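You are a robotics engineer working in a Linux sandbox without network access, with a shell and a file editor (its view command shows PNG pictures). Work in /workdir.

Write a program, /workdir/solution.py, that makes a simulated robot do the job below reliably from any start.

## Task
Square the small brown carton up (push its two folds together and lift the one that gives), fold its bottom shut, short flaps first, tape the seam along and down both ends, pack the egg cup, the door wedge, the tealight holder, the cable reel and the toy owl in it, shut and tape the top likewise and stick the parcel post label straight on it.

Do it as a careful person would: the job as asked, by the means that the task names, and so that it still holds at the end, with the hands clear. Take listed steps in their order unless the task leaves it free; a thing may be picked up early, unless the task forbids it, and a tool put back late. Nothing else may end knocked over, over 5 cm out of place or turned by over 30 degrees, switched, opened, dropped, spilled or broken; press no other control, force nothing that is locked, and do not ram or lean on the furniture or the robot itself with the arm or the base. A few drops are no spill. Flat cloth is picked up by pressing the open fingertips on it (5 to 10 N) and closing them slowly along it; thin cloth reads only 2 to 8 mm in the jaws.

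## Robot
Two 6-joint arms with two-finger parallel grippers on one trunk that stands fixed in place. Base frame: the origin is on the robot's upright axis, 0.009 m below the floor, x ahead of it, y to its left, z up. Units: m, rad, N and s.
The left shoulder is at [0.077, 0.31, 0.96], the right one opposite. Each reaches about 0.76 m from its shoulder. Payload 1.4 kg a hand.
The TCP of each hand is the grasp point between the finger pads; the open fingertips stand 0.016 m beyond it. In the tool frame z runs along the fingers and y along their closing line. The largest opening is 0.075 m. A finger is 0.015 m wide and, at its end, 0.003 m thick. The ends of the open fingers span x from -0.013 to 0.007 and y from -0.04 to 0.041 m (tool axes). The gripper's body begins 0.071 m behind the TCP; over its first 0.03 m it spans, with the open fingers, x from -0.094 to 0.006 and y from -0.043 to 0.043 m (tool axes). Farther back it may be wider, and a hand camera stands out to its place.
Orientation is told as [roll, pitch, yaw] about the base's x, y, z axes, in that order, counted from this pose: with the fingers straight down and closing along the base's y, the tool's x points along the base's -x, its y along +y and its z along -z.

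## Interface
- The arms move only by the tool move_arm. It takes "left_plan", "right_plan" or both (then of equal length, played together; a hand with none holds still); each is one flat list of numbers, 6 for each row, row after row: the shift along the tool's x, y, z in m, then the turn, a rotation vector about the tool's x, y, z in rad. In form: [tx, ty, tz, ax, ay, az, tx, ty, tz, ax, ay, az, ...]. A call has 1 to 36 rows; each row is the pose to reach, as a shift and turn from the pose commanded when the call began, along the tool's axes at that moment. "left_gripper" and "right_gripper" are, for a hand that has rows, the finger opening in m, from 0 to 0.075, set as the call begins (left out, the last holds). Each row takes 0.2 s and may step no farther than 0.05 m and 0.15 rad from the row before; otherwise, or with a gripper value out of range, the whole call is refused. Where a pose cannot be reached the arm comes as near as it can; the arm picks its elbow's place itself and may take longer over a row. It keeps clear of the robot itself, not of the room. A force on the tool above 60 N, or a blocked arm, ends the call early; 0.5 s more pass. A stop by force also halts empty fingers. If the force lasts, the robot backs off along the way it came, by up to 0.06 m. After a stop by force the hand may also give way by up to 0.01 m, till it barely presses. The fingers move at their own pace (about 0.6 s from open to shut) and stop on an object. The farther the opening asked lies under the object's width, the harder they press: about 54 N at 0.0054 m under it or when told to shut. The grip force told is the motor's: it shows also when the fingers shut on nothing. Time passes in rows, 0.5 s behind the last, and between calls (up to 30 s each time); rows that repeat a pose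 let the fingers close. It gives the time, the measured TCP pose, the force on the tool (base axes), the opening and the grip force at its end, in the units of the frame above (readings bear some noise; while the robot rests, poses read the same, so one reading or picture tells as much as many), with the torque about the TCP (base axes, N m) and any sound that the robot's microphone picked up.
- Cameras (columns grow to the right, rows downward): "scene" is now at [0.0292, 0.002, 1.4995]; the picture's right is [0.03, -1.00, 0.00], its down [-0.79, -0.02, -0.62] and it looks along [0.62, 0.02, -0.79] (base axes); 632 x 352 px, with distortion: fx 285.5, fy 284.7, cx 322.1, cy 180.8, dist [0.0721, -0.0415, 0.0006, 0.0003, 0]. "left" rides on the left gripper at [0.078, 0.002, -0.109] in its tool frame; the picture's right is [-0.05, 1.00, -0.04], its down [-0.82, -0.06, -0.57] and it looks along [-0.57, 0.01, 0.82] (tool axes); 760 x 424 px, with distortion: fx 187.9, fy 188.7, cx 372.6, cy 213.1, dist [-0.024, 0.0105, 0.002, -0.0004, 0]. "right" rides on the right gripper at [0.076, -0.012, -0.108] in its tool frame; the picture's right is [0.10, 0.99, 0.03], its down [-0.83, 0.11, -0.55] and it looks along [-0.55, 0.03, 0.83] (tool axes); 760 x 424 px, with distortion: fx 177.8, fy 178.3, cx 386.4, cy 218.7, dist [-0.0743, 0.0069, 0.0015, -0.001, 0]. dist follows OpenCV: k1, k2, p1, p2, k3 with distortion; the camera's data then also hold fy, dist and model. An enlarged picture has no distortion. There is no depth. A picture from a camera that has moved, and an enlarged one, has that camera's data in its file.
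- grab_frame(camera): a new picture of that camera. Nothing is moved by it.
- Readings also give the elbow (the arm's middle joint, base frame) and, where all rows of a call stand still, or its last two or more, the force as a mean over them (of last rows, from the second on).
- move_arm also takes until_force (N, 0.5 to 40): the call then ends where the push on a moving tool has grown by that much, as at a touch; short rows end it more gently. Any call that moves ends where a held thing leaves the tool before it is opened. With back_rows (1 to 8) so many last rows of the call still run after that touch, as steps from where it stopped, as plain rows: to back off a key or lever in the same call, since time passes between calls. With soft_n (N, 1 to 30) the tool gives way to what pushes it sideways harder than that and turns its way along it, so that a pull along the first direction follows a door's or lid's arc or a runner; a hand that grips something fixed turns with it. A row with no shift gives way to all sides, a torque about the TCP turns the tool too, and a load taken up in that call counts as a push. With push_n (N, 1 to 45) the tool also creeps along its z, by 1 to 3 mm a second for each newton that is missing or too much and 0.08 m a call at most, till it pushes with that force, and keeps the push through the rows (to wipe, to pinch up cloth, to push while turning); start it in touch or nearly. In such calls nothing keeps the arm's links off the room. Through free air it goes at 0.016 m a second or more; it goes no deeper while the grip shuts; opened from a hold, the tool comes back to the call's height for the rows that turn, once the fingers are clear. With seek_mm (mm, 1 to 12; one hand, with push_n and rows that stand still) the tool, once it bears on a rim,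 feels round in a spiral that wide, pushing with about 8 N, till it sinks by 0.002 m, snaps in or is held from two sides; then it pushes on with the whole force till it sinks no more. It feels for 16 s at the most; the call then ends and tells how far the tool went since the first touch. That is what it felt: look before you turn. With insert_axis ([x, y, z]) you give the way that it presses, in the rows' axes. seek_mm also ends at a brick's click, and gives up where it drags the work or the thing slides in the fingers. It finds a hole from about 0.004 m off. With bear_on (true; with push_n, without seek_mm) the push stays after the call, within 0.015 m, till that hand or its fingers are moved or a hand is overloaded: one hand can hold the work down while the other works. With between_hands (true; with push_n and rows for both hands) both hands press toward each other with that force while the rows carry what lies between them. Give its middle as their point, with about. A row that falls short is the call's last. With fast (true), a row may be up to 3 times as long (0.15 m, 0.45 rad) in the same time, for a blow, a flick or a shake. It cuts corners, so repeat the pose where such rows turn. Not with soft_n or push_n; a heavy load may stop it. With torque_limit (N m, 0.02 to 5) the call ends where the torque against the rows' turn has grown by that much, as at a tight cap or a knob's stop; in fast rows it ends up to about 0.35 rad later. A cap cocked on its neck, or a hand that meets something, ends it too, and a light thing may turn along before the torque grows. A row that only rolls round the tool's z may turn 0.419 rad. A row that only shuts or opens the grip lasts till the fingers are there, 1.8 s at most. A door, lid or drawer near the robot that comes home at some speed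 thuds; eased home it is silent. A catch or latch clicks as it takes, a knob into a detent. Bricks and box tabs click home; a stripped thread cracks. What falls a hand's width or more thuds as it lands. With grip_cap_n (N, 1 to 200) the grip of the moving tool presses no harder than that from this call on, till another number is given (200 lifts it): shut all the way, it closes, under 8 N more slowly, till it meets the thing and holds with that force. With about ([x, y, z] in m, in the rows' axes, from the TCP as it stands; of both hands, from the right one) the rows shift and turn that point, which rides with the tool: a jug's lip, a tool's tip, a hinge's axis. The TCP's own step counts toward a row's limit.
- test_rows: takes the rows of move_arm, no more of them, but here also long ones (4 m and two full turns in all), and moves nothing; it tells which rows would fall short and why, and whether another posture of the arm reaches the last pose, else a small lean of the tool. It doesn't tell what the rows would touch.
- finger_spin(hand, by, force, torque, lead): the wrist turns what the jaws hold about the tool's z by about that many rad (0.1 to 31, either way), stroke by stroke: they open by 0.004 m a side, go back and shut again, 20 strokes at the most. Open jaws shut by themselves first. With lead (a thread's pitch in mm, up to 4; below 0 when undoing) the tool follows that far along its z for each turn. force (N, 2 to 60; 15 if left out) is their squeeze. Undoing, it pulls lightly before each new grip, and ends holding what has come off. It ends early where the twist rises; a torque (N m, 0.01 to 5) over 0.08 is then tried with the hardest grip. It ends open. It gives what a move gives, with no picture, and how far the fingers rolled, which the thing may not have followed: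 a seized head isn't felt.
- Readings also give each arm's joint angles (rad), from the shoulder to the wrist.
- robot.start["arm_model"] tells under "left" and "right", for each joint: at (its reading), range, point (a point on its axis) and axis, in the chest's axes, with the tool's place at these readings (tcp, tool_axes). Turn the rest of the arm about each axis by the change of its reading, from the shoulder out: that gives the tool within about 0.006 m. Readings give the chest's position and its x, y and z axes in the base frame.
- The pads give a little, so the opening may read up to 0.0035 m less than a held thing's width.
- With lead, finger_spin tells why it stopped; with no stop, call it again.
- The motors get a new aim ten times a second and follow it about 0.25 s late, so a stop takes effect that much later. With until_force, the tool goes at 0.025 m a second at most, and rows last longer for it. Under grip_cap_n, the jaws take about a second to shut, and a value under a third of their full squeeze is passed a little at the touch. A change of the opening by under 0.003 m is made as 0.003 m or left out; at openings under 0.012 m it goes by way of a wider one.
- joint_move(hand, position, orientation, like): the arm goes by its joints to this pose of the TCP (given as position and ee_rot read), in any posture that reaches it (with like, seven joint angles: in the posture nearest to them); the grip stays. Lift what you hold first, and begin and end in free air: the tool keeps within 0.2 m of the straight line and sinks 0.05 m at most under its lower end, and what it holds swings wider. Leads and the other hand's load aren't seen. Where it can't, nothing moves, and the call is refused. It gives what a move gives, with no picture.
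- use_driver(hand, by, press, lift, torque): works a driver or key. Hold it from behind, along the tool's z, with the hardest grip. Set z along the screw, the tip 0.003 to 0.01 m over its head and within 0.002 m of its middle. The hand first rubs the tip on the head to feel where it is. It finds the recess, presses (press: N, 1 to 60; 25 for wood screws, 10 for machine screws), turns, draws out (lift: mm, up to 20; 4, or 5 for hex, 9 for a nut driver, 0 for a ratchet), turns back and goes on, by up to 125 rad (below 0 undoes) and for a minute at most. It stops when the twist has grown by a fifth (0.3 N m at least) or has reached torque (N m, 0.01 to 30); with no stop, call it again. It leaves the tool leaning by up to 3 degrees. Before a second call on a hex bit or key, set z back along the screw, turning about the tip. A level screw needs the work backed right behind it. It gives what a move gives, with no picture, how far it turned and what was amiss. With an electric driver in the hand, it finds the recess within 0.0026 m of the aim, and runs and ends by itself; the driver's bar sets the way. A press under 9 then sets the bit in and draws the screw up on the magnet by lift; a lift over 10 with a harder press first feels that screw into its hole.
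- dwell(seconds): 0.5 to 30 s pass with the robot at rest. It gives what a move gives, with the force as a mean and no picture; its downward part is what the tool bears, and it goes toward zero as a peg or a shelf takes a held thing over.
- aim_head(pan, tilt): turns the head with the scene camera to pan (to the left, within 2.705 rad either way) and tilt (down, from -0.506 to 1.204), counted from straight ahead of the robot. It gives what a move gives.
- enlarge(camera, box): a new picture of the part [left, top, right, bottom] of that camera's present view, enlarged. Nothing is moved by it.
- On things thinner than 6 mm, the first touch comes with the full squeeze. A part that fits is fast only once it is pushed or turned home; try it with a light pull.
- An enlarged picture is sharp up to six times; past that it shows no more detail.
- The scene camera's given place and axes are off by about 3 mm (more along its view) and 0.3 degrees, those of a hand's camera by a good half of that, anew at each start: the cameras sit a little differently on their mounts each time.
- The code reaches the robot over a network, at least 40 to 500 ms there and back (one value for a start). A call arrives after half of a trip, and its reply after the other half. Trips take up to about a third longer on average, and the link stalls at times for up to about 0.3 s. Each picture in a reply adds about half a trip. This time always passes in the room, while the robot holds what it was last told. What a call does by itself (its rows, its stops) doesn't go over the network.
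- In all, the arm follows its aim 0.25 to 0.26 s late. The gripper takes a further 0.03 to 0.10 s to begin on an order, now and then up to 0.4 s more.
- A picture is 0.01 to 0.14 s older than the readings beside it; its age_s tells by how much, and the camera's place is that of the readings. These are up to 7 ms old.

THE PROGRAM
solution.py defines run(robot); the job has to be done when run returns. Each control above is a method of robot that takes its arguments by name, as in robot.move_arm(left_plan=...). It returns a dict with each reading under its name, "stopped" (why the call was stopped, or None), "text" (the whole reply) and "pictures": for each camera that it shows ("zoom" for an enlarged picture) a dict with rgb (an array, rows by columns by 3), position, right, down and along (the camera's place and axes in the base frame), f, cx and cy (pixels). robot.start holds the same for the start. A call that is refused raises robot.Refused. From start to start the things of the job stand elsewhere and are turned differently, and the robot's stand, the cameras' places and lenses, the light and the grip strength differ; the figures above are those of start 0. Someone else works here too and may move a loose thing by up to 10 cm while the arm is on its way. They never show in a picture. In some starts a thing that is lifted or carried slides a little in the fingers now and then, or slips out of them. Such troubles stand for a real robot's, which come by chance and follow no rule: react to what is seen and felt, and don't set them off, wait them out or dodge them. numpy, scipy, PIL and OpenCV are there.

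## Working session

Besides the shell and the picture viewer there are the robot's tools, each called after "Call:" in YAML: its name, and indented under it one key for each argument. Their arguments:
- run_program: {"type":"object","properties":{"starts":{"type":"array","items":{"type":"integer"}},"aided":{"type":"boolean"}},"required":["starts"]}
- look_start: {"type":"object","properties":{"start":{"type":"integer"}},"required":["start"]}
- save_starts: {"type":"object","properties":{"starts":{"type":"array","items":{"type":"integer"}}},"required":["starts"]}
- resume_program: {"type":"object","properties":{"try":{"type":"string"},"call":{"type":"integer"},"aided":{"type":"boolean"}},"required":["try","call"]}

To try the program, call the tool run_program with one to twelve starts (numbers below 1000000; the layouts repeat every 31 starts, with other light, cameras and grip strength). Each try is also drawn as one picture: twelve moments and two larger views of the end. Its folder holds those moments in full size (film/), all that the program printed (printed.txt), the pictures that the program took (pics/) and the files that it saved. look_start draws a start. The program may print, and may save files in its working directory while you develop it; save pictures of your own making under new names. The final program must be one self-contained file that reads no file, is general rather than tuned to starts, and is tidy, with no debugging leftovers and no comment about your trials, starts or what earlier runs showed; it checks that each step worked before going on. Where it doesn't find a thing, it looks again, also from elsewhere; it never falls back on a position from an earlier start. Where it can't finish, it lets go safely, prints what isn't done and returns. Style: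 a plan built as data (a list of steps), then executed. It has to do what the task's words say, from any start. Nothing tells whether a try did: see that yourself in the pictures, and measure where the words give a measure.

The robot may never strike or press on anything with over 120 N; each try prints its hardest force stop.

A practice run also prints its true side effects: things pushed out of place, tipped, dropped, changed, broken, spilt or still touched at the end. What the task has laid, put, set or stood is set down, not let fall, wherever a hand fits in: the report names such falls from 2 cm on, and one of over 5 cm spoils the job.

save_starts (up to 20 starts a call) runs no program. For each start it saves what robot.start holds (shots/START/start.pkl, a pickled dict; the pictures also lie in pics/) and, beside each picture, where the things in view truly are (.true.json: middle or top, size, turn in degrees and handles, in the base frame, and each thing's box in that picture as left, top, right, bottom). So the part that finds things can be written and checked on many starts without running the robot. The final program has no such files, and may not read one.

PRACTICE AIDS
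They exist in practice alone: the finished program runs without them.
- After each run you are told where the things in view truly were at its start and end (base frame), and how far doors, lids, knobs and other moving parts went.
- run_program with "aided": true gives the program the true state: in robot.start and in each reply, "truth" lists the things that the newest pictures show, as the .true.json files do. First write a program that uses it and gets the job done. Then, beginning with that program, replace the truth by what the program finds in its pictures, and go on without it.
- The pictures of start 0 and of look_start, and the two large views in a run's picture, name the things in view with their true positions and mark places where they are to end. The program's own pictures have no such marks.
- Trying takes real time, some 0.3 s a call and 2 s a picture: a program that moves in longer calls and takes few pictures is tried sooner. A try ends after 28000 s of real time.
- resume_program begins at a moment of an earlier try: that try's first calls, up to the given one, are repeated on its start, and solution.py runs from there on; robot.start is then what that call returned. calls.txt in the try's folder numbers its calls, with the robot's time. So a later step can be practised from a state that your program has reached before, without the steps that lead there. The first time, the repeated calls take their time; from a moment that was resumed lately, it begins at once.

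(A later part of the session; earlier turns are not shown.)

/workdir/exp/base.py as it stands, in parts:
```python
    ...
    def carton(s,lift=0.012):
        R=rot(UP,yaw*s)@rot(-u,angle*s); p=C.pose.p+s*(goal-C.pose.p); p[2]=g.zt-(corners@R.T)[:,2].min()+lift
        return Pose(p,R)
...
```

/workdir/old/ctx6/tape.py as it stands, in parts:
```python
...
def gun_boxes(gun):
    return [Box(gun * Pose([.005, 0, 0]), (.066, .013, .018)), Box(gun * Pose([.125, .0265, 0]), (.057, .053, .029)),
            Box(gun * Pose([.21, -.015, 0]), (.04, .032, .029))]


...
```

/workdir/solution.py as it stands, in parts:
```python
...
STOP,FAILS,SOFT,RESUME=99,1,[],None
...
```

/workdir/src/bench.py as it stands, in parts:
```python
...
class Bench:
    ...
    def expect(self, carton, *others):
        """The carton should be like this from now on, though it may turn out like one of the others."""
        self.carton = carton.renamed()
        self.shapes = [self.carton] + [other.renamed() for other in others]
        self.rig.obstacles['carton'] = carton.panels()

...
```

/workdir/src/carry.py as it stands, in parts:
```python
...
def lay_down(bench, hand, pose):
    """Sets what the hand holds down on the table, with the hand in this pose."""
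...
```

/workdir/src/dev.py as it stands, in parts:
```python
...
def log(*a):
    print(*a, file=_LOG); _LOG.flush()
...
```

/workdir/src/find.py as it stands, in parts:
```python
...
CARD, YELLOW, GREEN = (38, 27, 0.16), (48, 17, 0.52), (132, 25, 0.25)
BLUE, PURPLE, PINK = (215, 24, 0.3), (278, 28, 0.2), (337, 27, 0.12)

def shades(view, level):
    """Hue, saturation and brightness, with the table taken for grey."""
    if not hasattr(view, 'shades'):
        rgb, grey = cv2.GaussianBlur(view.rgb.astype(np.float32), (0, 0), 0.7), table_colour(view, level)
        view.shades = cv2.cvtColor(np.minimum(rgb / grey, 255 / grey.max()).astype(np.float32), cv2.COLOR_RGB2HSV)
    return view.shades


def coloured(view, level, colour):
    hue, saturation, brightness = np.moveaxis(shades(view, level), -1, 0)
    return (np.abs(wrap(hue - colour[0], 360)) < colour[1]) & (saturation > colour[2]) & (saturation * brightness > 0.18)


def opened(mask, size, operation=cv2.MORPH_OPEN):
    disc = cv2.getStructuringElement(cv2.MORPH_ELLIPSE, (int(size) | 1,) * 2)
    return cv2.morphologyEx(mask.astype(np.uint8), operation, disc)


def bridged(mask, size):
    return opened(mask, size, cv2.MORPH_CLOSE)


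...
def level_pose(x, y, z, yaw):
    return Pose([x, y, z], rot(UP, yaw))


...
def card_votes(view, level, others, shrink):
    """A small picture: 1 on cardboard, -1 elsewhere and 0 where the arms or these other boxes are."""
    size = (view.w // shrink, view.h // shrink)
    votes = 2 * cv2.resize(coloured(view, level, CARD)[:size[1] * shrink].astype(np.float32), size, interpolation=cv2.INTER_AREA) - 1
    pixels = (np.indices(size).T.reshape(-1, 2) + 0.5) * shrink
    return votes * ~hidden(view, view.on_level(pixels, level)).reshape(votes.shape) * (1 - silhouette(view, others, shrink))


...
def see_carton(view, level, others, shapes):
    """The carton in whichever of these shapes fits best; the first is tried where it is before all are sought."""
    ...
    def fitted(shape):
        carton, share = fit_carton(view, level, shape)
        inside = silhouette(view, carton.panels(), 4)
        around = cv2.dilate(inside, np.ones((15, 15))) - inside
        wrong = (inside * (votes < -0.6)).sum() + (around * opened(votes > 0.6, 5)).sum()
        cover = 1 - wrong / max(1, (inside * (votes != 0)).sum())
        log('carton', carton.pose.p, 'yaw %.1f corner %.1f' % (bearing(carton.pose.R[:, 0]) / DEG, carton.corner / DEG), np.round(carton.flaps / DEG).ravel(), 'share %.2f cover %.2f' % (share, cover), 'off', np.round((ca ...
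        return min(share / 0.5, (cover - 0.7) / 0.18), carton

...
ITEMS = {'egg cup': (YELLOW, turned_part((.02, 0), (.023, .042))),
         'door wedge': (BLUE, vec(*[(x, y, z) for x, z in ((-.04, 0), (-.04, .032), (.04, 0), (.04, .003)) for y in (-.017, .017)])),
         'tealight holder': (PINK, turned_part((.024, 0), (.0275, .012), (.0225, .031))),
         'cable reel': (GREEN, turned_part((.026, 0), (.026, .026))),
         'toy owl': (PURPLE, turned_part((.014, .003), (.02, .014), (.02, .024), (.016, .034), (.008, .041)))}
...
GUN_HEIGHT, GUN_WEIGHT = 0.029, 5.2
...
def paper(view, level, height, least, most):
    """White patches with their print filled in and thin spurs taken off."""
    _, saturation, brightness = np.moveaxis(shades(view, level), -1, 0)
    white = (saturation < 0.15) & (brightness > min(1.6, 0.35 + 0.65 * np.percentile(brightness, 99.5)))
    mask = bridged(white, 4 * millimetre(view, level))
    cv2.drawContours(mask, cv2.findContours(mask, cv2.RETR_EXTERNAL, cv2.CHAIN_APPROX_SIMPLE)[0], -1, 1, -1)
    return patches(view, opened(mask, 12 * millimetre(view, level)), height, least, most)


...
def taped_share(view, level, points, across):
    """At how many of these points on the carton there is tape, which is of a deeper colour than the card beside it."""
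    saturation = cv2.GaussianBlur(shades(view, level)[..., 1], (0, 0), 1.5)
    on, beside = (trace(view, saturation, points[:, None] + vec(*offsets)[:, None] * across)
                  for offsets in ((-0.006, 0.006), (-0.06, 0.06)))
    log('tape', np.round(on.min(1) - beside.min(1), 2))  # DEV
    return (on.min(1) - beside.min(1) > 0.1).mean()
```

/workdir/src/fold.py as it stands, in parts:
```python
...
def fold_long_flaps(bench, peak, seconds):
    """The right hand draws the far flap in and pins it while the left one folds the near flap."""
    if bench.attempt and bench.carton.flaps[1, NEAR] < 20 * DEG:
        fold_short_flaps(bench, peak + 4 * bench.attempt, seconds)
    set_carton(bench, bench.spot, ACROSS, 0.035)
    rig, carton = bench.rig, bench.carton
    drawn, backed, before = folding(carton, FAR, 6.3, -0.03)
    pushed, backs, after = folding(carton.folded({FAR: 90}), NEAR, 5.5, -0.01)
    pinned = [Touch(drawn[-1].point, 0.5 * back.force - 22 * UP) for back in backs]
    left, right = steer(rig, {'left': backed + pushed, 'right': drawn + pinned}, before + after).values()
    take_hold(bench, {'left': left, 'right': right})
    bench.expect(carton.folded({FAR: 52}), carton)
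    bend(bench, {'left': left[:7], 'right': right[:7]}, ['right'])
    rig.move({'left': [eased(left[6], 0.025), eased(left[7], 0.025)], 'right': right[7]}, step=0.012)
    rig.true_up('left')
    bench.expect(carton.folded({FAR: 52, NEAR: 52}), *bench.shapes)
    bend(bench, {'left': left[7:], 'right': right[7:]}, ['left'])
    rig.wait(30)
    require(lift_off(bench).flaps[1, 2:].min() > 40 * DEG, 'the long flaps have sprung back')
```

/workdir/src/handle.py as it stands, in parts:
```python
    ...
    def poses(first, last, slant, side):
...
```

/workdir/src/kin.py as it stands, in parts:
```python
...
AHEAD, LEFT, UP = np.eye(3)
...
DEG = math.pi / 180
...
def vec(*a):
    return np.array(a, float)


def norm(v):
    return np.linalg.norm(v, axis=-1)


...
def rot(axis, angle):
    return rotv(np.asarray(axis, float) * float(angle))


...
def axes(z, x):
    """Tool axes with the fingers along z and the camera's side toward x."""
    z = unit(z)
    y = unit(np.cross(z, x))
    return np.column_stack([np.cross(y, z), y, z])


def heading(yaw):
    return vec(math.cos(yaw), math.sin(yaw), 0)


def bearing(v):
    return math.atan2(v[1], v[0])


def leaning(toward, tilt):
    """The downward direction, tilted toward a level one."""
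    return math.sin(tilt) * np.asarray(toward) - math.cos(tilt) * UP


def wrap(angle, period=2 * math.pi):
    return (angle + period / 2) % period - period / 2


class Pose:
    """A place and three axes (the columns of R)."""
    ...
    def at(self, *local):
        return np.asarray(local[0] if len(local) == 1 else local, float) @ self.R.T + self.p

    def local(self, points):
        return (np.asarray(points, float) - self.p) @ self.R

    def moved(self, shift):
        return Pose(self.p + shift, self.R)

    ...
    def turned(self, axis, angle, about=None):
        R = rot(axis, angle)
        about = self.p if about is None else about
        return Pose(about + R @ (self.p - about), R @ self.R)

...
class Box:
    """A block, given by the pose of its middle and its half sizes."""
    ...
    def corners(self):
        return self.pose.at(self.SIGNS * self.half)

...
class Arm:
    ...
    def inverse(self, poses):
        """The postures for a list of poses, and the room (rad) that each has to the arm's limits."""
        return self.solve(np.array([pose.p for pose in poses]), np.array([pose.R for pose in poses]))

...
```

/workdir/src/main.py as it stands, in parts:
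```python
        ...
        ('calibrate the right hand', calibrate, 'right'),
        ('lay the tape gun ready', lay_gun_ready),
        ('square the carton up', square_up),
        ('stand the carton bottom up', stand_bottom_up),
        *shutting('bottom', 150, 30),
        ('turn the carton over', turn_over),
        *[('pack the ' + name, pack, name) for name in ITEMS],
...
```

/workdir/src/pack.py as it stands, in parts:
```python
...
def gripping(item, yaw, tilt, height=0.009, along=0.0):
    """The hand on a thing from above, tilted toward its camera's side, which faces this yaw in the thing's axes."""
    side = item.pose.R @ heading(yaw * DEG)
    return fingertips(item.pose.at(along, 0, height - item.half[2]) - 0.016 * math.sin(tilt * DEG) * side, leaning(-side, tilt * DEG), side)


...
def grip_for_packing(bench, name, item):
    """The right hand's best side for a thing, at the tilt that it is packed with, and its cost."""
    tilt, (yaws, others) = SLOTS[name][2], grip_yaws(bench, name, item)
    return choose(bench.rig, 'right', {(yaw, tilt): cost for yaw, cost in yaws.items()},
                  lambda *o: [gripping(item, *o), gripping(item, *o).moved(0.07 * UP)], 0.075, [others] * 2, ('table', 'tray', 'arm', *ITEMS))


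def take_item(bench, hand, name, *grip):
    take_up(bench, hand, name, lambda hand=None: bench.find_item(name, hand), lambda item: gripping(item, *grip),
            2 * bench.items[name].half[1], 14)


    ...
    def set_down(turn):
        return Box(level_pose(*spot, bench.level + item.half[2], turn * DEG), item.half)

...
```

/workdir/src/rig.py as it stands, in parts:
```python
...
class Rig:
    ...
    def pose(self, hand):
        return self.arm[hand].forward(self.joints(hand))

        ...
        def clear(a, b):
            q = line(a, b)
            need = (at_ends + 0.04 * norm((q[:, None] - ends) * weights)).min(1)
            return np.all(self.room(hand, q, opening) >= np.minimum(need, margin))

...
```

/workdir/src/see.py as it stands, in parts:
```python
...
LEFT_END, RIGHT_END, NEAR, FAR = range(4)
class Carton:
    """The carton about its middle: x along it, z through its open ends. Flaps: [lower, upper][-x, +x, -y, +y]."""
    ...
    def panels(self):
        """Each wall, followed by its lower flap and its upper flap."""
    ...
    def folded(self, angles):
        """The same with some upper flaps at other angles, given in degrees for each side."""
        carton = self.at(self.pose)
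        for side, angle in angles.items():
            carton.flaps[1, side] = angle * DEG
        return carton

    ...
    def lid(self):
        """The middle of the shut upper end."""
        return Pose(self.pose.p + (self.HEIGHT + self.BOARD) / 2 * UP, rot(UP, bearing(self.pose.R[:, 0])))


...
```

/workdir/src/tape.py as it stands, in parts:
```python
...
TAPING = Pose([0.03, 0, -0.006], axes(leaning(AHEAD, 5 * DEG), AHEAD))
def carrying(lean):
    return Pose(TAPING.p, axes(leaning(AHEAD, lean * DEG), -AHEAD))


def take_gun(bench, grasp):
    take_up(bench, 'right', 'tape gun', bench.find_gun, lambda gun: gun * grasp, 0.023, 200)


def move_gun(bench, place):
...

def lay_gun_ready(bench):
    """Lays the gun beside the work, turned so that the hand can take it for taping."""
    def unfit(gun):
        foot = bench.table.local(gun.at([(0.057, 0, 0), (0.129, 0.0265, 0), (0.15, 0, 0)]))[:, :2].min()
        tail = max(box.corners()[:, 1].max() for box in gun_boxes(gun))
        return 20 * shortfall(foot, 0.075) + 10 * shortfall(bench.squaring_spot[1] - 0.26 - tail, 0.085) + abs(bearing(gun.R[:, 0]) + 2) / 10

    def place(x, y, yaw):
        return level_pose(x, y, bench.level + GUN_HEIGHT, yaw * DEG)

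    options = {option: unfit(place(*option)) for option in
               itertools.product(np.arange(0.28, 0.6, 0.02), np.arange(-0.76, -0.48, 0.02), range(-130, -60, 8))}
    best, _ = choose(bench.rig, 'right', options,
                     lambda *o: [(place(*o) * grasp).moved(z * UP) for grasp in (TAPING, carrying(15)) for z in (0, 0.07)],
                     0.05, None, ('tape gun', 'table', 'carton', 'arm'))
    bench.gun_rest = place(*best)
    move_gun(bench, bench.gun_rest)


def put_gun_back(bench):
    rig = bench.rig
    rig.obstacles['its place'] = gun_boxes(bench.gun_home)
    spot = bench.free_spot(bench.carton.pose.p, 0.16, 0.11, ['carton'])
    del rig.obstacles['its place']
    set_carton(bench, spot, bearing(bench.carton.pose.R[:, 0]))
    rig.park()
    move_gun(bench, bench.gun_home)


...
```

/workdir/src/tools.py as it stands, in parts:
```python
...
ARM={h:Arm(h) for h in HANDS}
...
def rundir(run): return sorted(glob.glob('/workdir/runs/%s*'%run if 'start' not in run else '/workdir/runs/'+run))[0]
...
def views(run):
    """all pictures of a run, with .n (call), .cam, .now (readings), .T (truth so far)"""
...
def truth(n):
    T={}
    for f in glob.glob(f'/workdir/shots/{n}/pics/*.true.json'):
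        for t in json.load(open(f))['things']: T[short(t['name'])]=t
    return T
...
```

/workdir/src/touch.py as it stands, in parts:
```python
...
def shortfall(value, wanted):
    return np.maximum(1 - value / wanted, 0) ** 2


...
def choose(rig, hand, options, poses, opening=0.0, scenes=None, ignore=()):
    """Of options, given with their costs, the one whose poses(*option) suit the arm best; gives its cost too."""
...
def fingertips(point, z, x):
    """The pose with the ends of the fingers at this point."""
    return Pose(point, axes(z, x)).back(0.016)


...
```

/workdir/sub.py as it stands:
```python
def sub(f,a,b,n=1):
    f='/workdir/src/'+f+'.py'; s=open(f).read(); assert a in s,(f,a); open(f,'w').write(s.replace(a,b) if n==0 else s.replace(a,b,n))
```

```bash
cd /workdir && tail -12 tmp/fake0/log.txt; python3 - <<'E'
import sys; sys.path.insert(0,'src')
from tools import *
for n in range(31):
    T=truth(n); print(n,*[(k[:6],T[k]['centre'][:2],T[k]['yaw']) if k in T else k+' MISSING' for k in ('carton','parcel post label','order tray')],[k for k in ('egg cup','door wedge','tealight holder','cable reel','toy owl') if k not in T] or '')
E
```

```text
    found = hand and see(self.rig.look(hand)) or see(self.view_of(place, half))
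                                                 ~~~^^^^^^^^^^^^^^^^^^^^^^^^^^^
  File "/workdir/solution.py", line 1244, in see_label
    return see_label(view or self.view_of(self.label.p, 0.22), self.level, self.level + FEEDER_HEIGHT)
  File "/workdir/src/fake.py", line 43, in <lambda>
    real=g[name]; g[name]=lambda *a,**k: real(*a,**k) if W['b'].index==0 else f(W['b'],*a,**k)
                                         ~~~~^^^^^^^^
  File "/workdir/src/fake.py", line 41, in <lambda>
    see_label=lambda *a:lp(*t['centre'],(t['yaw']+90)*DEG),see_item=lambda v,l,n,f:box(T[n],None if n=='door wedge' else 0),see_tray=lambda *a:box(T['order tray']))
                            ~^^^^^^^^^^
TypeError: 'float' object is not subscriptable

0 ('carton', [0.521, -0.143], -82.0) ('parcel', [0.753, -0.106], -77.0) order tray MISSING 
1 ('carton', [0.458, -0.255], -80.0) ('parcel', [0.761, -0.164], -97.0) order tray MISSING 
2 ('carton', [0.43, -0.085], -68.0) ('parcel', [0.653, -0.005], -61.0) order tray MISSING 
3 ('carton', [0.396, -0.068], -95.0) ('parcel', [0.613, 0.117], -82.0) ('order ', [0.384, 0.242], -39.0) 
4 ('carton', [0.389, -0.209], -91.0) ('parcel', [0.698, -0.034], -88.0) order tray MISSING 
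5 ('carton', [0.487, -0.073], -75.0) ('parcel', [0.736, 0.014], -95.0) order tray MISSING 
6 ('carton', [0.425, -0.142], -108.0) ('parcel', [0.663, -0.077], -96.0) order tray MISSING 
7 ('carton', [0.413, -0.189], -119.0) ('parcel', [0.629, -0.154], -96.0) order tray MISSING 
8 ('carton', [0.455, -0.203], -89.0) ('parcel', [0.671, -0.143], -96.0) order tray MISSING 
9 ('carton', [0.377, -0.269], -77.0) ('parcel', [0.628, -0.236], -86.0) order tray MISSING 
10 ('carton', [0.395, -0.265], -105.0) ('parcel', [0.674, -0.197], -82.0) order tray MISSING 
11 carton MISSING ('parcel', [0.712, 0.034], -88.0) ('order ', [0.463, 0.199], 124.0) 
12 ('carton', [0.482, -0.196], -92.0) ('parcel', [0.728, -0.091], -84.0) order tray MISSING 
13 ('carton', [0.377, -0.102], -86.0) ('parcel', [0.614, -0.002], -97.0) order tray MISSING 
14 ('carton', [0.467, -0.302], -70.0) ('parcel', [0.716, -0.222], -65.0) order tray MISSING 
15 ('carton', [0.389, -0.275], -73.0) ('parcel', [0.657, -0.181], -59.0) order tray MISSING 
16 ('carton', [0.506, -0.226], -79.0) ('parcel', [0.722, -0.084], -74.0) order tray MISSING 
17 carton MISSING ('parcel', [0.686, 0.024], -115.0) ('order ', [0.418, 0.184], 150.0) 
18 ('carton', [0.388, -0.151], -63.0) ('parcel', [0.637, -0.014], -100.0) ('order ', [0.378, 0.16], -1.0) 
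19 ('carton', [0.545, -0.185], -103.0) ('parcel', [0.755, -0.122], -89.0) order tray MISSING 
20 ('carton', [0.351, -0.098], -98.0) ('parcel', [0.641, -0.017], -82.0) order tray MISSING 
21 ('carton', [0.453, -0.149], -75.0) ('parcel', [0.699, 0.04], -90.0) order tray MISSING 
22 ('carton', [0.393, -0.171], -75.0) ('parcel', [0.629, -0.025], -102.0) order tray MISSING 
23 carton MISSING ('parcel', [0.754, -0.112], -123.0) ('order ', [0.566, 0.157], -77.0) 
24 ('carton', [0.395, -0.141], -87.0) ('parcel', [0.666, -0.142], -81.0) order tray MISSING 
25 ('carton', [0.502, -0.166], -102.0) ('parcel', [0.753, -0.085], -91.0) ('order ', [0.55, 0.131], 72.0) 
26 ('carton', [0.493, -0.22], -82.0) ('parcel', [0.726, -0.19], -96.0) order tray MISSING 
27 ('carton', [0.435, -0.118], -90.0) ('parcel', [0.652, -0.018], -83.0) order tray MISSING 
28 ('carton', [0.423, -0.161], -94.0) ('parcel', [0.65, -0.051], -89.0) order tray MISSING 
29 ('carton', [0.419, -0.26], -90.0) ('parcel', [0.644, -0.213], -94.0) order tray MISSING 
30 ('carton', [0.461, -0.049], -92.0) ('parcel', [0.695, 0.044], -86.0) ('order ', [0.586, 0.286], 127.0) 
```

```bash
cd /workdir && python3 - <<'E'
from sub import sub
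sub('fake',"c=T['carton']; L=c['centre'][2]-.0018;","lb=T['parcel post label']; c=T.get('carton',dict(centre=vec(*lb['centre'])-[.24,.1,.0732],yaw=-90)); L=c['centre'][2]-.0018;")
sub('fake',"lp(*t['centre'],(t['yaw']+90)*DEG)","lp(*lb['centre'],(lb['yaw']+90)*DEG)")
sub('fake',"see_tray=lambda *a:box(T['order tray'])","see_tray=lambda v,l,m,f=g['see_tray']:f(W['b'].wide,l,m)")
E
./dry 0 1 3 4 5 6 8 9 11 12 13 16 17 21 22 23 25 27 28 29 | grep -v ' sim ' | sed 's/spots//'
```

```text
 table [0.44 -0.91 0.74 -174.6]  [ 0.48 -0.19] [ 0.48 -0.3 ] [ 0.47 -0.20]
 choose lay_gun_ready r [0.5, -0.56, -98.0] 20.19 [ 8.9 11.8 11.8 10.8]
 choose move_gun r [25] 1151.66 [1000. 1000. 9.7 10.4]
 lay the tape gun: XXXXX the right arm finds no free way call 45
 table [0.33 -0.99 0.73 -179.8]  [ 0.43 -0.21 ] [ 0.42 -0.33 ] [ 0.43 -0.19 ]
 choose move_gun r [40] 1076.07 [ 10.3 1000. 0. 0. ]
 choose square_up l [40, 40] 9.87 [5.8 7.5]
 choose stand_up r [25, 80, 20, 1] 1.24 [0.7 0.3 0.1 0. 0. 0. 0. 0. ]
 choose pass_over l [0, 30, 135] 1.04 [0. 0. 0. 0.]
 label plan (1.00, 'right', (1, 0), 36, (42, 180, -1, 0))
 choose move_gun r [40] 1076.07 [ 0. 0. 10.3 1000. ]
 table [0.32 -0.80 0.74 -174.2]  [ 0.37 -0.19] [ 0.37 -0.31] [ 0.43 -0.19 ]
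 choose pass_over l [0, 20, 165] 1.81 [0. 0.7 0. 0. ]
 label plan (0.45, 'right', (1, 0), 12, (32, 180, -1, 0))
 table [0.26 -0.91 0.74 177.8]  [ 0.39 -0.19 ] [ 0.38 -0.31] [ 0.42 -0.19]
 choose stand_up r [25, 70, 20, 1] 1.61 [1. 0. 0. 0. 0.2 0.1 0. 0.7]
 choose pass_over l [75, 20, 105] 1.05 [0. 0. 0. 0.]
 label plan (0.72, 'left', (-1, -20), 28, (22, 0, -1, 0))
 table [0.40 -0.83 0.74 -175.0]  [ 0.45 -0.19 ] [ 0.45 -0.31 ] [ 0.44 -0.19]
 choose lay_gun_ready r [0.48, -0.58, -98.0] 1.73 [0.7 0.7 0.2 0.7]
 choose pass_over l [165, 40, 105] 1.25 [0. 0. 0. 0.]
 label plan (0.57, 'left', (-1, 0), 28, (22, 0, -1, 0))
 table [0.19 -0.85 0.74 174.2]  [ 0.37 -0.19] [ 0.37 -0.31] [ 0.43 -0.19]
 choose square_up l [40, 30] 1.49 [0.4 0.7]
 label plan (0.69, 'left', (-1, -20), 28, (22, 0, -1, 0))
 table [0.18 -0.92 0.74 173.8]  [ 0.37 -0.19 ] [ 0.37 -0.31] [ 0.42 -0.23]
 choose stand_up r [25, 70, 20, 1] 1.60 [1. 0. 0. 0. 0.3 0.1 0. 0.6]
 choose pass_over l [180, 20, 135] 1150.05 [1000. 1000. 0. 0.]
 pack the door wedge: XXXXX the left arm cannot reach there call 263
 table [0.20 -0.64 0.73 176.6]  [ 0.35 -0.28 ] [ 0.37 -0.4 ] [ 0.43 -0.18]
 choose lay_gun_ready r [0.5, -0.5, -130.0] 13.53 [0. 0. 0. 0.]
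 choose move_gun r [10] 3.90 [3.4 0. 3.4 0. ]
 choose square_up l [20, 40] 9.90 [5.5 7.7]
 choose square_up r [60] 3.00 [0. 2.3 0. 0. 0. ]
 choose stand_up r [25, 80, 20, 1] 1.22 [0.7 0. 0. 0. 0.1 0. 0. 0.4]
 fold the long bottom: steer 12.3 l 4,4,4,4,4,4,4,2,1,1,1,1,1,2 r 1,1,1,1,2,0,0,0,0,0,0,2,1,0
 fold the long bottom: XXXXX the right arm finds no free way call 123
 table [0.35 -0.81 0.73 -177.4]  [ 0.43 -0.19] [ 0.42 -0.31 ] [ 0.43 -0.19 ]
 choose stand_up r [25, 70, 10, 1] 1.21 [0.7 0. 0. 0. 0. 0. 0. 0.2]
 choose stand_up r [25, 80, 20, 1] 1.65 [1.2 0.1 0. 0. 0. 0. 0. 0. ]
 label plan (0.40, 'right', (1, -20), 4, (22, 180, -1, 0))
 table [0.23 -0.92 0.73 173.8]  [ 0.41 -0.19] [ 0.39 -0.31] [ 0.43 -0.24]
 choose square_up l [0, 40] 1.72 [0. 1.5]
 choose square_up r [30] 1.70 [0. 1.3 0. 0. 0. ]
 choose stand_up r [25, 70, 20, 1] 1.54 [0.9 0.1 0. 0. 0.1 0. 0. 0.6]
 choose stand_up r [25, 80, 20, 1] 1.56 [1.1 0.1 0.1 0. 0. 0. 0. 0. ]
 choose pass_over l [180, 20, 120] 1150.17 [1000. 1000. 0. 0.]
 label plan (0.75, 'right', (1, 0), 36, (32, 180, -1, 0))
 table [0.29 -0.80 0.73 -175.4]  [ 0.37 -0.19] [ 0.37 -0.31] [ 0.43 -0.19]
 choose stand_up r [25, 70, 20, 1] 1.25 [0.7 0. 0. 0. 0.1 0. 0. 0.3]
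 choose stand_up r [25, 80, 20, 1] 1.10 [0.6 0. 0. 0. 0. 0. 0. 0. ]
 choose pass_over l [0, 20, 165] 1.05 [0. 0. 0. 0.]
 label plan (0.55, 'left', (-1, -20), 20, (22, 0, -1, 0))
 table [0.41 -0.94 0.74 -173.8]  [ 0.43 -0.19 ] [ 0.43 -0.29 ] [ 0.43 -0.22 ]
 choose lay_gun_ready r [0.48, -0.58, -98.0] 4.10 [0.7 0.7 0.6 0.7]
 choose move_gun r [40] 1076.14 [ 11.2 1000. 0. 0. ]
 choose pass_over l [180, 20, 120] 1151.34 [1000. 1000. 0. 0.]
 label plan (0.78, 'right', (1, 0), 36, (42, 180, -1, 0))
 choose move_gun r [40] 1076.14 [ 0. 0. 11.2 1000. ]
 table [0.27 -0.85 0.74 179.8]  [ 0.39 -0.19] [ 0.38 -0.31] [ 0.43 -0.19 ]
 label plan (0.33, 'left', (-1, 0), 12, (22, 0, -1, 0))
 table [0.26 -0.83 0.73 -179.8]  [ 0.37 -0.19 ] [ 0.37 -0.31] [ 0.43 -0.18 ]
 choose lay_gun_ready r [0.38, -0.56, -106.0] 2.22 [1. 0.4 0. 0. ]
 choose move_gun r [35] 11.17 [8.3 9.5 0.7 0. ]
 choose square_up r [50] 2.67 [0.4 2. 0. 0. 0. ]
 label plan (0.36, 'left', (-1, 0), 12, (22, 0, -1, 0))
 choose move_gun r [35] 11.17 [0.7 0. 8.3 9.5]
 table [0.28 -0.91 0.73 -176.2]  [ 0.37 -0.19] [ 0.37 -0.31] [ 0.42 -0.21]
 choose square_up l [0, 40] 3.70 [0. 3.2]
 choose stand_up r [25, 70, 20, 1] 3.06 [2.4 0.4 0. 0. 0.1 0. 0. 0.2]
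 choose stand_up r [25, 80, 20, 1] 1.77 [1.3 0.1 0.1 0. 0. 0. 0. 0. ]
 label plan (0.50, 'left', (-1, -20), 12, (22, 0, -1, 0))
 table [0.22 -0.88 0.73 173.8]  [ 0.40 -0.20] [ 0.38 -0.32] [ 0.43 -0.19 ]
 choose stand_up r [25, 80, 20, 1] 1.21 [0.7 0.2 0.1 0. 0. 0. 0. 0. ]
 label plan (2.33, 'right', (1, 0), 12, (42, 180, -1, 0))
 table [0.35 -0.92 0.73 179.0]  [ 0.47 -0.19] [ 0.45 -0.31] [ 0.45 -0.19 ]
 choose pass_over l [180, 20, 135] 1150.09 [1000. 1000. 0.4 0.1]
 fold the long top: XXXXX the left arm finds no free way call 430
 table [0.35 -0.88 0.73 -173.8]  [ 0.38 -0.18] [ 0.38 -0.30] [ 0.43 -0.18]
 choose move_gun r [25] 1.93 [0. 1.6 0.7 0. ]
 choose stand_up r [25, 70, 20, 1] 1.24 [0.6 0. 0. 0. 0.2 0. 0. 0.4]
 choose pass_over l [75, 20, 105] 1.05 [0. 0. 0. 0.]
 choose pass_over l [180, 20, 120] 1150.06 [1000. 1000. 0. 0.]
 label plan (1.05, 'left', (-1, -20), 28, (22, 0, -1, 0))
 choose move_gun r [25] 1.93 [0.7 0. 0. 1.6]
 table [0.27 -0.87 0.74 -178.6]  [ 0.37 -0.19] [ 0.37 -0.31] [ 0.43 -0.19 ]
 label plan (0.85, 'left', (-1, -20), 28, (22, 0, -1, 0))
 table [0.21 -1.0329 0.73 177.0]  [ 0.36 -0.20] [ 0.37 -0.32] [ 0.43 -0.19 ]
 choose square_up l [40, 40] 8.66 [2.6 6.8]
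 choose stand_up r [25, 70, 10, 1] 1.19 [0.7 0. 0. 0. 0. 0. 0. 0. ]
 choose stand_up r [25, 80, 20, 1] 1.94 [1.4 0.2 0.2 0. 0. 0. 0. 0. ]
 choose pass_over l [180, 30, 120] 1.34 [0.4 0.5 0. 0. ]
 fold the long top: steer 13.2 l 7,7,7,7,7,7,7,1,1,1,1,1,1,1 r 2,1,1,3,1,0,0,0,0,0,0,0,0,0
 label plan (1.90, 'right', (1, 0), 36, (32, 180, -1, 0))
```

```bash
cd /workdir && python3 - <<'E'
import sys; sys.path.insert(0,'src')
from tools import *
from pack import *
for n in range(31):
    T=truth(n); t=T['door wedge']; b=Box(level_pose(*t['centre'],t['yaw']*DEG),vec(*t['size'])/2); d=b.pose.p-ARM['left'].base
    out=[]
    for al in (-.018,.018):
      for roll in (0,10,-10,20,-20,30,-30):
        best=max((min(ARM['left'].inverse([gripping(b,y,tl,.013,al).turned(b.pose.R[:,0],roll*DEG).moved(z*UP) for z in (0,.07)])[1]),y,tl) for y in (0,180) for tl in range(-30,41,10))
        if best[0]>.12: break
      out.append((roll,round(best[0],2),best[2]))
    if out[0][0] or out[1][0]: print(n,'%.2f'%norm(d[:2]),'rel yaw %.0f'%wrap(t['yaw']-bearing(d)/DEG,180),np.array(out).tolist())
print(max(norm((vec(*truth(n)[k]['centre'])-ARM['left'].base)[:2]) for n in range(31) for k in ITEMS),min(norm((vec(*truth(n)[k]['centre'])-ARM['left'].base)[:2]) for n in range(31) for k in ITEMS))
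E
```

```text
8 0.68 rel yaw 65 [[-30.0, 0.07, 40.0], [-30.0, -0.02, 40.0]]
9 0.61 rel yaw -74 [[-20.0, 0.18, 40.0], [-20.0, 0.21, 40.0]]
12 0.61 rel yaw -73 [[20.0, 0.18, 40.0], [20.0, 0.14, 40.0]]
14 0.65 rel yaw -41 [[20.0, 0.27, 40.0], [30.0, 0.25, 40.0]]
16 0.61 rel yaw -86 [[30.0, 0.31, 20.0], [30.0, 0.31, 20.0]]
25 0.59 rel yaw 74 [[20.0, 0.33, 40.0], [20.0, 0.35, 40.0]]
26 0.67 rel yaw -11 [[-30.0, -0.26, 40.0], [-30.0, -0.52, 40.0]]
27 0.56 rel yaw 77 [[-10.0, 0.21, 40.0], [-10.0, 0.21, 40.0]]
30 0.59 rel yaw -46 [[-10.0, 0.32, 40.0], [0.0, 0.26, 40.0]]
0.6772311274594516 0.273
```

```bash
cd /workdir && python3 - <<'E'
from sub import sub
sub('pack','''def gripping(item, yaw, tilt, height=0.009, along=0.0):
    """The hand on a thing from above, tilted toward its camera's side, which faces this yaw in the thing's axes."""
    side = item.pose.R @ heading(yaw * DEG)
    return fingertips(item.pose.at(along, 0, height - item.half[2]) - 0.016 * math.sin(tilt * DEG) * side, leaning(-side, tilt * DEG), side)
''','''def gripping(item, yaw, tilt, roll=0, height=0.009, along=0.0):
    """The hand on a thing from above, tilted toward its camera's side, which faces this yaw in the thing's axes."""
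    side = item.pose.R @ heading(yaw * DEG)
    R = rot(side, roll * DEG) @ axes(leaning(-side, tilt * DEG), side)
    height = max(height, 0.003 + abs(R[2, 1]) * (item.half[1] + 0.015))
    return Pose(item.pose.at(along, 0, height - 0.016 * R[2, 2] - item.half[2]), R)
''')
sub('pack','''    def poses(yaw, tilt, turn):
        return [gripping(box, yaw, tilt, *hold).moved(z * UP) for box in (item, set_down(turn - yaw)) for z in (0.07, 0)]

    turns = {turn: grip_for_packing(bench, name, set_down(turn))[1] for turn in range(105, 226, 15)}
    options = {(yaw, tilt, turn): abs(tilt - 15) / 100 + yaws[yaw] + turns[turn] for yaw in yaws for tilt in range(-30, 51, 10) for turn in turns}
    best, _ = choose(rig, 'left', options, poses, 0.075, [others + rig.obstacles['table']] * 4, ('table', 'tray', 'arm', *ITEMS))
    take_item(bench, 'left', name, *best[:2], *hold)
    lay_down(bench, 'left', poses(*best)[-1])
''','''    def best(options, pose):
        return choose(rig, 'left', options, lambda *o: [pose(*o), pose(*o).moved(0.07 * UP)], 0.075,
                      [others + rig.obstacles['table'] + [bench.tray]] * 2, ('table', 'tray', 'arm', *ITEMS))[0]

    grip = best({(yaw, tilt, roll, *hold): abs(tilt - 15) / 100 + abs(roll) / 30 + yaws[yaw]
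                 for yaw in yaws for tilt in range(-20, 56, 6) for roll in range(-40, 41, 10)}, lambda *o: gripping(item, *o))
    turn, = best({(turn - grip[0],): grip_for_packing(bench, name, set_down(turn))[1] for turn in range(45, 256, 15)},
                 lambda turn: gripping(set_down(turn), *grip))
    take_item(bench, 'left', name, *grip)
    lay_down(bench, 'left', gripping(set_down(turn), *grip))
''')
sub('tape','''def carrying(lean):
    return Pose(TAPING.p, axes(leaning(AHEAD, lean * DEG), -AHEAD))
''','''def carrying(lean, roll=0):
    return Pose(TAPING.p, rot(AHEAD, roll * DEG) @ axes(leaning(AHEAD, lean * DEG), -AHEAD))
''')
sub('tape','''    (lean,), _ = choose(bench.rig, 'right', {(lean,): abs(lean - 10) / 100 for lean in range(0, 41, 5)},
                        lambda lean: [(end * carrying(lean)).moved(z * UP) for end in (gun, place) for z in (0, 0.07)],
                        0.05, None, ('tape gun', 'table', 'arm'))
    take_gun(bench, carrying(lean))
    lay_down(bench, 'right', place * carrying(lean))
''','''    options = {(lean, roll): abs(lean - 10) / 100 + abs(roll) / 15 for lean in range(0, 46, 5) for roll in range(-24, 25, 8)}
    best, _ = choose(bench.rig, 'right', options, lambda *o: [(end * carrying(*o)).moved(z * UP) for end in (gun, place) for z in (0, 0.07)],
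                     0.05, None, ('tape gun', 'table', 'arm'))
    take_gun(bench, carrying(*best))
    lay_down(bench, 'right', place * carrying(*best))
''')
E
cat > tmp/w.py <<'E'
import sys; sys.path.insert(0,'src')
from tools import *
import find, re
from find import *
L=[]; find.log=lambda *a: L.append(a)
for run in ('039','044','045','049'):
    vs={v.n:v for v in views(run) if v.cam=='scene'}; n=0
    for l in open(rundir(run)+'/log.txt'):
        if l[0]=='#': n=int(l[1:].split()[0])
        if l.startswith('carton') and n in vs:
            x=[float(a) for a in re.findall(r'-?\d+\.?\d*',l)]; v=vs[n]; T=v.T['carton']
            if 10<T['tilt']<170: continue
            c=Carton(level_pose(*x[:3],x[3]*DEG),x[4]*DEG,np.reshape(x[5:13],(2,4))*DEG); lv=min(b.corners()[:,2].min() for b in c.panels())
            L.clear(); t=time.time(); r=see_carton(v,lv,[],[c.at(c.pose.turned(UP,.08).moved([.012,.012,0]))]); s=[a[4] for a in L]
            L.clear(); lid=c.lid(); ts=[taped_share(v,lv,lid.at(np.outer((.05,.065,.08,.095),e*AHEAD)),lid.R[:,1]) for e in (1,-1)] if x[12]>80 else ''
            print(run,n,np.array(x[5:13],int),s,r and np.round((r.pose.p-c.pose.p)*1000),'%.1fs'%(time.time()-t),*[a[1] for a in L])
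E
python3 tmp/w.py | tr -s ' '
```

```text
044 285 [-1 1 1 1 90 90 90 90] ['share 0.62 cover 0.96', 'share 0.61 cover 0.96'] [-1. -9. 1.] 0.3s [0. 0. 0. 0.] [-0. -0. 0. 0.]
```

```bash
cd /workdir && grep -B1 '^carton' runs/049_start6/log.txt | head -4 | cut -c1-200; sed -i "s/n=int(l\[1:\].split()\[0\])/n=int(l[1:].split()[0]); n=max([k for k in vs if k<=n],default=0)/; s/if 10<T\['tilt'\]<170: continue/if x[2]<.79 or .815<x[2]<.835: continue/" tmp/w.py; python3 tmp/w.py | tr -s ' '
```

```text
#521 enlarge t=None {'camera': 'scene', 'box': [212, 131, 459, 268]}
carton [ 0.38   -0.1877  0.798 ] yaw -91.0 corner 89.2 [90. 90. 90. 90. 90. 90. 52. 53.] 0.71 off [-6.  0.] -1.1 | 89.0 bbf:90 btf:53 bw:90 fbf:90? ftf:53 lbf:89 ltf:87 lw:89 rbf:89? rtf:87 rw:89
--
#544 enlarge t=None {'camera': 'scene', 'box': [213, 133, 459, 270]}
039 221 [ 0 0 0 0 90 90 90 90] ['share 0.70 cover 0.99'] [5. 1. 0.] 0.1s [0.3 0.3 0.29 0.3 ] [0.28 0.3 0.3 0.29]
039 228 [ 0 0 0 0 90 90 90 90] ['share 0.91 cover 0.99'] [5. 2. 0.] 0.2s [0.27 0.27 0.26 0.26] [0.28 0.28 0.27 0.27]
039 233 [ 1 0 0 -1 90 90 90 90] ['share 0.78 cover 0.98'] [6. 1. 0.] 0.1s [0.3 0.3 0.3 0.3] [0.27 0.26 0.25 0.25]
039 238 [ 0 3 0 -1 90 90 90 90] ['share 0.68 cover 0.99'] [5. 2. 0.] 0.1s [0.29 0.3 0.3 0.3 ] [0.3 0.3 0.3 0.3]
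039 269 [ 0 2 1 -1 90 90 90 90] ['share 0.73 cover 0.99'] [5. 1. 0.] 0.2s [0.31 0.31 0.31 0.31] [0.3 0.3 0.31 0.32]
039 295 [90 90 90 90 -1 2 -4 2] ['share 0.75 cover 0.99'] [5. 2. 1.] 0.1s
044 298 [90 90 90 90 0 1 1 -3] ['share 0.91 cover 0.99'] [5. 2. 1.] 0.2s
044 312 [90 90 90 90 0 1 1 -3] ['share 0.90 cover 0.99'] [5. 2. 0.] 0.1s
044 344 [90 90 90 90 0 1 1 -3] ['share 0.94 cover 0.99'] [5. 1. 0.] 0.1s
044 376 [90 90 90 90 0 0 1 -4] ['share 0.90 cover 0.94'] [5. 2. 0.] 0.1s
044 409 [90 90 90 90 -2 0 0 -4] ['share 0.92 cover 0.93'] [5. 2. 0.] 0.1s
044 442 [90 90 90 90 -2 0 0 -4] ['share 0.89 cover 0.91', 'share 0.86 cover 0.91'] [5. 1. 0.] 0.3s
045 466 [90 90 90 90 -2 0 0 -5] ['share 0.92 cover 0.92', 'share 0.93 cover 0.92'] [5. 2. 1.] 0.3s
045 472 [90 90 90 90 47 0 0 -5] ['share 0.93 cover 0.92', 'share 0.94 cover 0.92'] [5. 1. 0.] 0.3s
045 478 [90 90 90 90 47 48 0 -5] ['share 0.89 cover 0.92', 'share 0.86 cover 0.92'] [5. 1. 0.] 0.3s
045 491 [90 90 90 90 90 90 0 -5] ['share 0.91 cover 0.96'] [5. 1. 0.] 0.1s
045 520 [90 90 90 90 90 90 52 50] ['share 0.18 cover 0.63', 'share 0.61 cover 0.86'] None 0.3s
049 521 [90 90 90 90 90 90 52 53] ['share 0.71 cover 0.97'] [5. 2. 0.] 0.1s
049 544 [90 90 90 90 90 90 90 90] ['share 0.67 cover 0.99'] [5. 2. 0.] 0.1s [0.29 0.28 0.29 0.29] [-0. -0. -0. 0.]
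049 550 [90 90 90 90 90 90 90 90] ['share 0.97 cover 0.99'] [5. 1. 1.] 0.1s [0.26 0.25 0.26 0.26] [-0.01 -0. -0.01 -0.01]
049 555 [90 90 90 90 90 90 90 90] ['share 0.84 cover 0.99'] [5. 2. 1.] 0.1s [-0. -0. 0. -0.] [0.24 0.25 0.22 0.23]
049 560 [90 90 90 90 90 90 90 90] ['share 0.63 cover 0.98'] [5. 2. 0.] 0.1s [-0. -0. 0. -0.] [0.27 0.29 0.28 0.29]
049 565 [90 90 90 90 90 90 90 90] ['share 0.68 cover 0.99'] [5. 1. 0.] 0.1s [-0.01 0. -0. -0.01] [0.28 0.29 0.29 0.29]
049 589 [90 90 90 90 90 90 90 90] ['share 0.59 cover 0.99', 'share 0.58 cover 0.99'] [5. 2. 0.] 0.3s [0.29 0.29 0.29 0.29] [0.29 0.29 0.3 0.3 ]
```

```bash
cd /workdir && python3 - <<'E'
from sub import sub
sub('find','''    """A small picture: 1 on cardboard, -1 elsewhere and 0 where the arms or these other boxes are."""
    size = (view.w // shrink, view.h // shrink)
    votes = 2 * cv2.resize(coloured(view, level, CARD)[:size[1] * shrink].astype(np.float32), size, interpolation=cv2.INTER_AREA) - 1
''','''    """A small picture: 1 on cardboard, -1 on the table and 0 where the arms, these boxes or bright things are."""
    size = (view.w // shrink, view.h // shrink)
    votes = np.where(coloured(view, level, CARD), 1, (coloured(view, level, ANY_COLOUR) | white(view, level)) - 1)
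    votes = cv2.resize(votes[:size[1] * shrink].astype(np.float32), size, interpolation=cv2.INTER_AREA)
''')
sub('find',"BLUE, PURPLE, PINK = (215, 24, 0.3), (278, 28, 0.2), (337, 27, 0.12)","BLUE, PURPLE, PINK, ANY_COLOUR = (215, 24, 0.3), (278, 28, 0.2), (337, 27, 0.12), (0, 181, 0.2)")
sub('find','''    _, saturation, brightness = np.moveaxis(shades(view, level), -1, 0)
    white = (saturation < 0.15) & (brightness > min(1.6, 0.35 + 0.65 * np.percentile(brightness, 99.5)))
    mask = bridged(white, 4''','''    mask = bridged(white(view, level), 4''')
sub('find','''def opened(mask''','''def white(view, level):
    _, saturation, brightness = np.moveaxis(shades(view, level), -1, 0)
    return (saturation < 0.15) & (brightness > min(1.6, 0.35 + 0.65 * np.percentile(brightness, 99.5)))


def opened(mask''')
sub('find','min(share / 0.5, (cover - 0.7) / 0.18)','min(share / 0.35, (cover - 0.7) / 0.2)')
sub('fold','bench.expect(carton.folded({FAR: 52}), carton)','bench.expect(carton.folded({FAR: 52}), carton.folded({FAR: 25}), carton)')
sub('fold','NEAR: 52}), *bench.shapes)','NEAR: 52}), carton.folded({FAR: 52, NEAR: 25}), *bench.shapes)')
E
python3 tmp/w.py | tr -s ' ' | sed -n '10,17p'; ./mk FAILS=1; ./dry 26 14 19 30
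```

```text
044 376 [90 90 90 90 0 0 1 -4] ['share 0.90 cover 0.98'] [5. 2. 0.] 0.2s
044 409 [90 90 90 90 -2 0 0 -4] ['share 0.92 cover 0.97'] [5. 2. 0.] 0.1s
044 442 [90 90 90 90 -2 0 0 -4] ['share 0.89 cover 0.97'] [5. 1. 0.] 0.1s
045 466 [90 90 90 90 -2 0 0 -5] ['share 0.92 cover 0.97'] [5. 2. 1.] 0.1s
045 472 [90 90 90 90 47 0 0 -5] ['share 0.93 cover 0.97'] [5. 1. 0.] 0.1s
045 478 [90 90 90 90 47 48 0 -5] ['share 0.89 cover 0.94', 'share 0.86 cover 0.94'] [5. 1. 0.] 0.3s
045 491 [90 90 90 90 90 90 0 -5] ['share 0.91 cover 0.96'] [5. 1. 0.] 0.1s
045 520 [90 90 90 90 90 90 52 50] ['share 0.18 cover 0.63', 'share 0.61 cover 0.86'] None 0.3s
26 sim 1818 s, cpu 45 s
 table [0.26 -0.92 0.74 174.6] spots [ 0.44 -0.19] [ 0.42 -0.31] [ 0.43 -0.19 ]
 label plan (1.87, 'right', (1, 0), 36, (42, 180, -1, 0))
14 sim 1776 s, cpu 43 s
 table [0.20 -0.96 0.73 173.8] spots [ 0.39 -0.23] [ 0.37 -0.35] [ 0.43 -0.19 ]
 choose stand_up r [25, 80, 20, 1] 1.81 [1.3 0.6 0.4 0. 0. 0. 0. 0. ]
 label plan (0.71, 'right', (1, -20), 36, (22, 180, -1, 0))
19 sim 1814 s, cpu 47 s
 table [0.37 -0.95 0.73 -179.0] spots [ 0.47 -0.18] [ 0.46 -0.30] [ 0.46 -0.26]
 choose lay_gun_ready r [0.48, -0.6, -98.0] 7.84 [1. 1. 0.6 1.3]
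 choose square_up r [60] 3.14 [0.6 2.4 0. 0. 0. ]
 choose stand_up r [25, 60, 20, 1] 1.46 [0.6 0.1 0. 0. 0. 0. 0. 0.8]
 label plan (1.41, 'right', (1, 0), 36, (42, 180, -1, 0))
30 sim 1772 s, cpu 46 s
 table [0.36 -0.79 0.73 -175.8] spots [ 0.42 -0.19 ] [ 0.42 -0.29] [ 0.43 -0.19 ]
 choose lay_gun_ready r [0.48, -0.58, -106.0] 1.18 [0.1 0.1 0.1 0.5]
 label plan (0.39, 'right', (1, -20), 4, (22, 180, -1, 0))
```

```bash
cd /workdir && python3 - <<'E'
from sub import sub
s=open('src/tape.py').read(); a=s.index('def lay_gun_ready'); b=s.index('def put_gun_back')
s=s[:a]+'''def gun_place(bench, grasps, left_limit):
    """A place for the gun, right of this limit, where the hand can take it in these grasps; gives its cost too."""
    def place(x, y, yaw):
        return level_pose(x, y, bench.level + GUN_HEIGHT, yaw * DEG)

    def unfit(gun):
        inset = bench.table.local(gun.at([(0.057, 0, 0), (0.129, 0.0265, 0), (0.15, 0, 0)]))[:, :2].min()
        leftmost = max(box.corners()[:, 1].max() for box in gun_boxes(gun))
        return 20 * shortfall(inset, 0.075) + 10 * shortfall(left_limit - leftmost, 0.09) + abs(bearing(gun.R[:, 0]) + 2) / 10

    options = itertools.product(np.arange(0.28, 0.6, 0.02), np.arange(-0.76, -0.48, 0.02), range(-130, -40, 8))
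    best, cost = choose(bench.rig, 'right', {option: unfit(place(*option)) for option in options},
                        lambda *o: [(place(*o) * grasp).moved(z * UP) for grasp in grasps for z in (0, 0.07)],
                        0.05, None, ('tape gun', 'table', 'carton', 'arm'))
    return place(*best), cost


def lay_gun_aside(bench):
    """Clears the flat carton's right fold, if possible with the gun lying ready for taping."""
    limit = bench.squaring_spot[1] - 0.26
    place, cost = gun_place(bench, [TAPING, carrying(15)], limit)
    bench.gun_rest = place if cost < 1.5 else None
    move_gun(bench, bench.gun_rest or gun_place(bench, [carrying(25)], limit)[0])


def lay_gun_ready(bench):
    if bench.gun_rest is None:
        place = gun_place(bench, [TAPING, carrying(15)], bench.packing_spot[1] - 0.12)[0]
        move_gun(bench, place)
        bench.gun_rest = place


'''+s[b:]
open('src/tape.py','w').write(s)
sub('main',"('lay the tape gun ready', lay_gun_ready),","('lay the tape gun aside', lay_gun_aside),")
sub('main',"stand_bottom_up),\n","stand_bottom_up),\n        ('lay the tape gun ready', lay_gun_ready),\n")
E
./mk FAILS=4 "SOFT=has not stuck,not to be seen in the carton"; ./dry 19 2
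```

```text
19 sim 1852 s, cpu 54 s
 table [0.37 -0.95 0.73 -179.0] spots [ 0.47 -0.18] [ 0.46 -0.30] [ 0.46 -0.26]
 choose gun_place r [0.48, -0.6, -98.0] 8.03 [1. 1. 0.6 1.3]
 choose stand_up r [25, 60, 20, 1] 1.46 [0.6 0.1 0. 0. 0. 0. 0. 0.8]
 label plan (1.41, 'right', (1, 0), 36, (42, 180, -1, 0))
2 sim 1753 s, cpu 51 s
 table [0.20 -0.78 0.73 177.8] spots [ 0.37 -0.19] [ 0.37 -0.31] [ 0.43 -0.19 ]
 label plan (0.68, 'right', (1, 0), 36, (32, 180, -1, 0))
```

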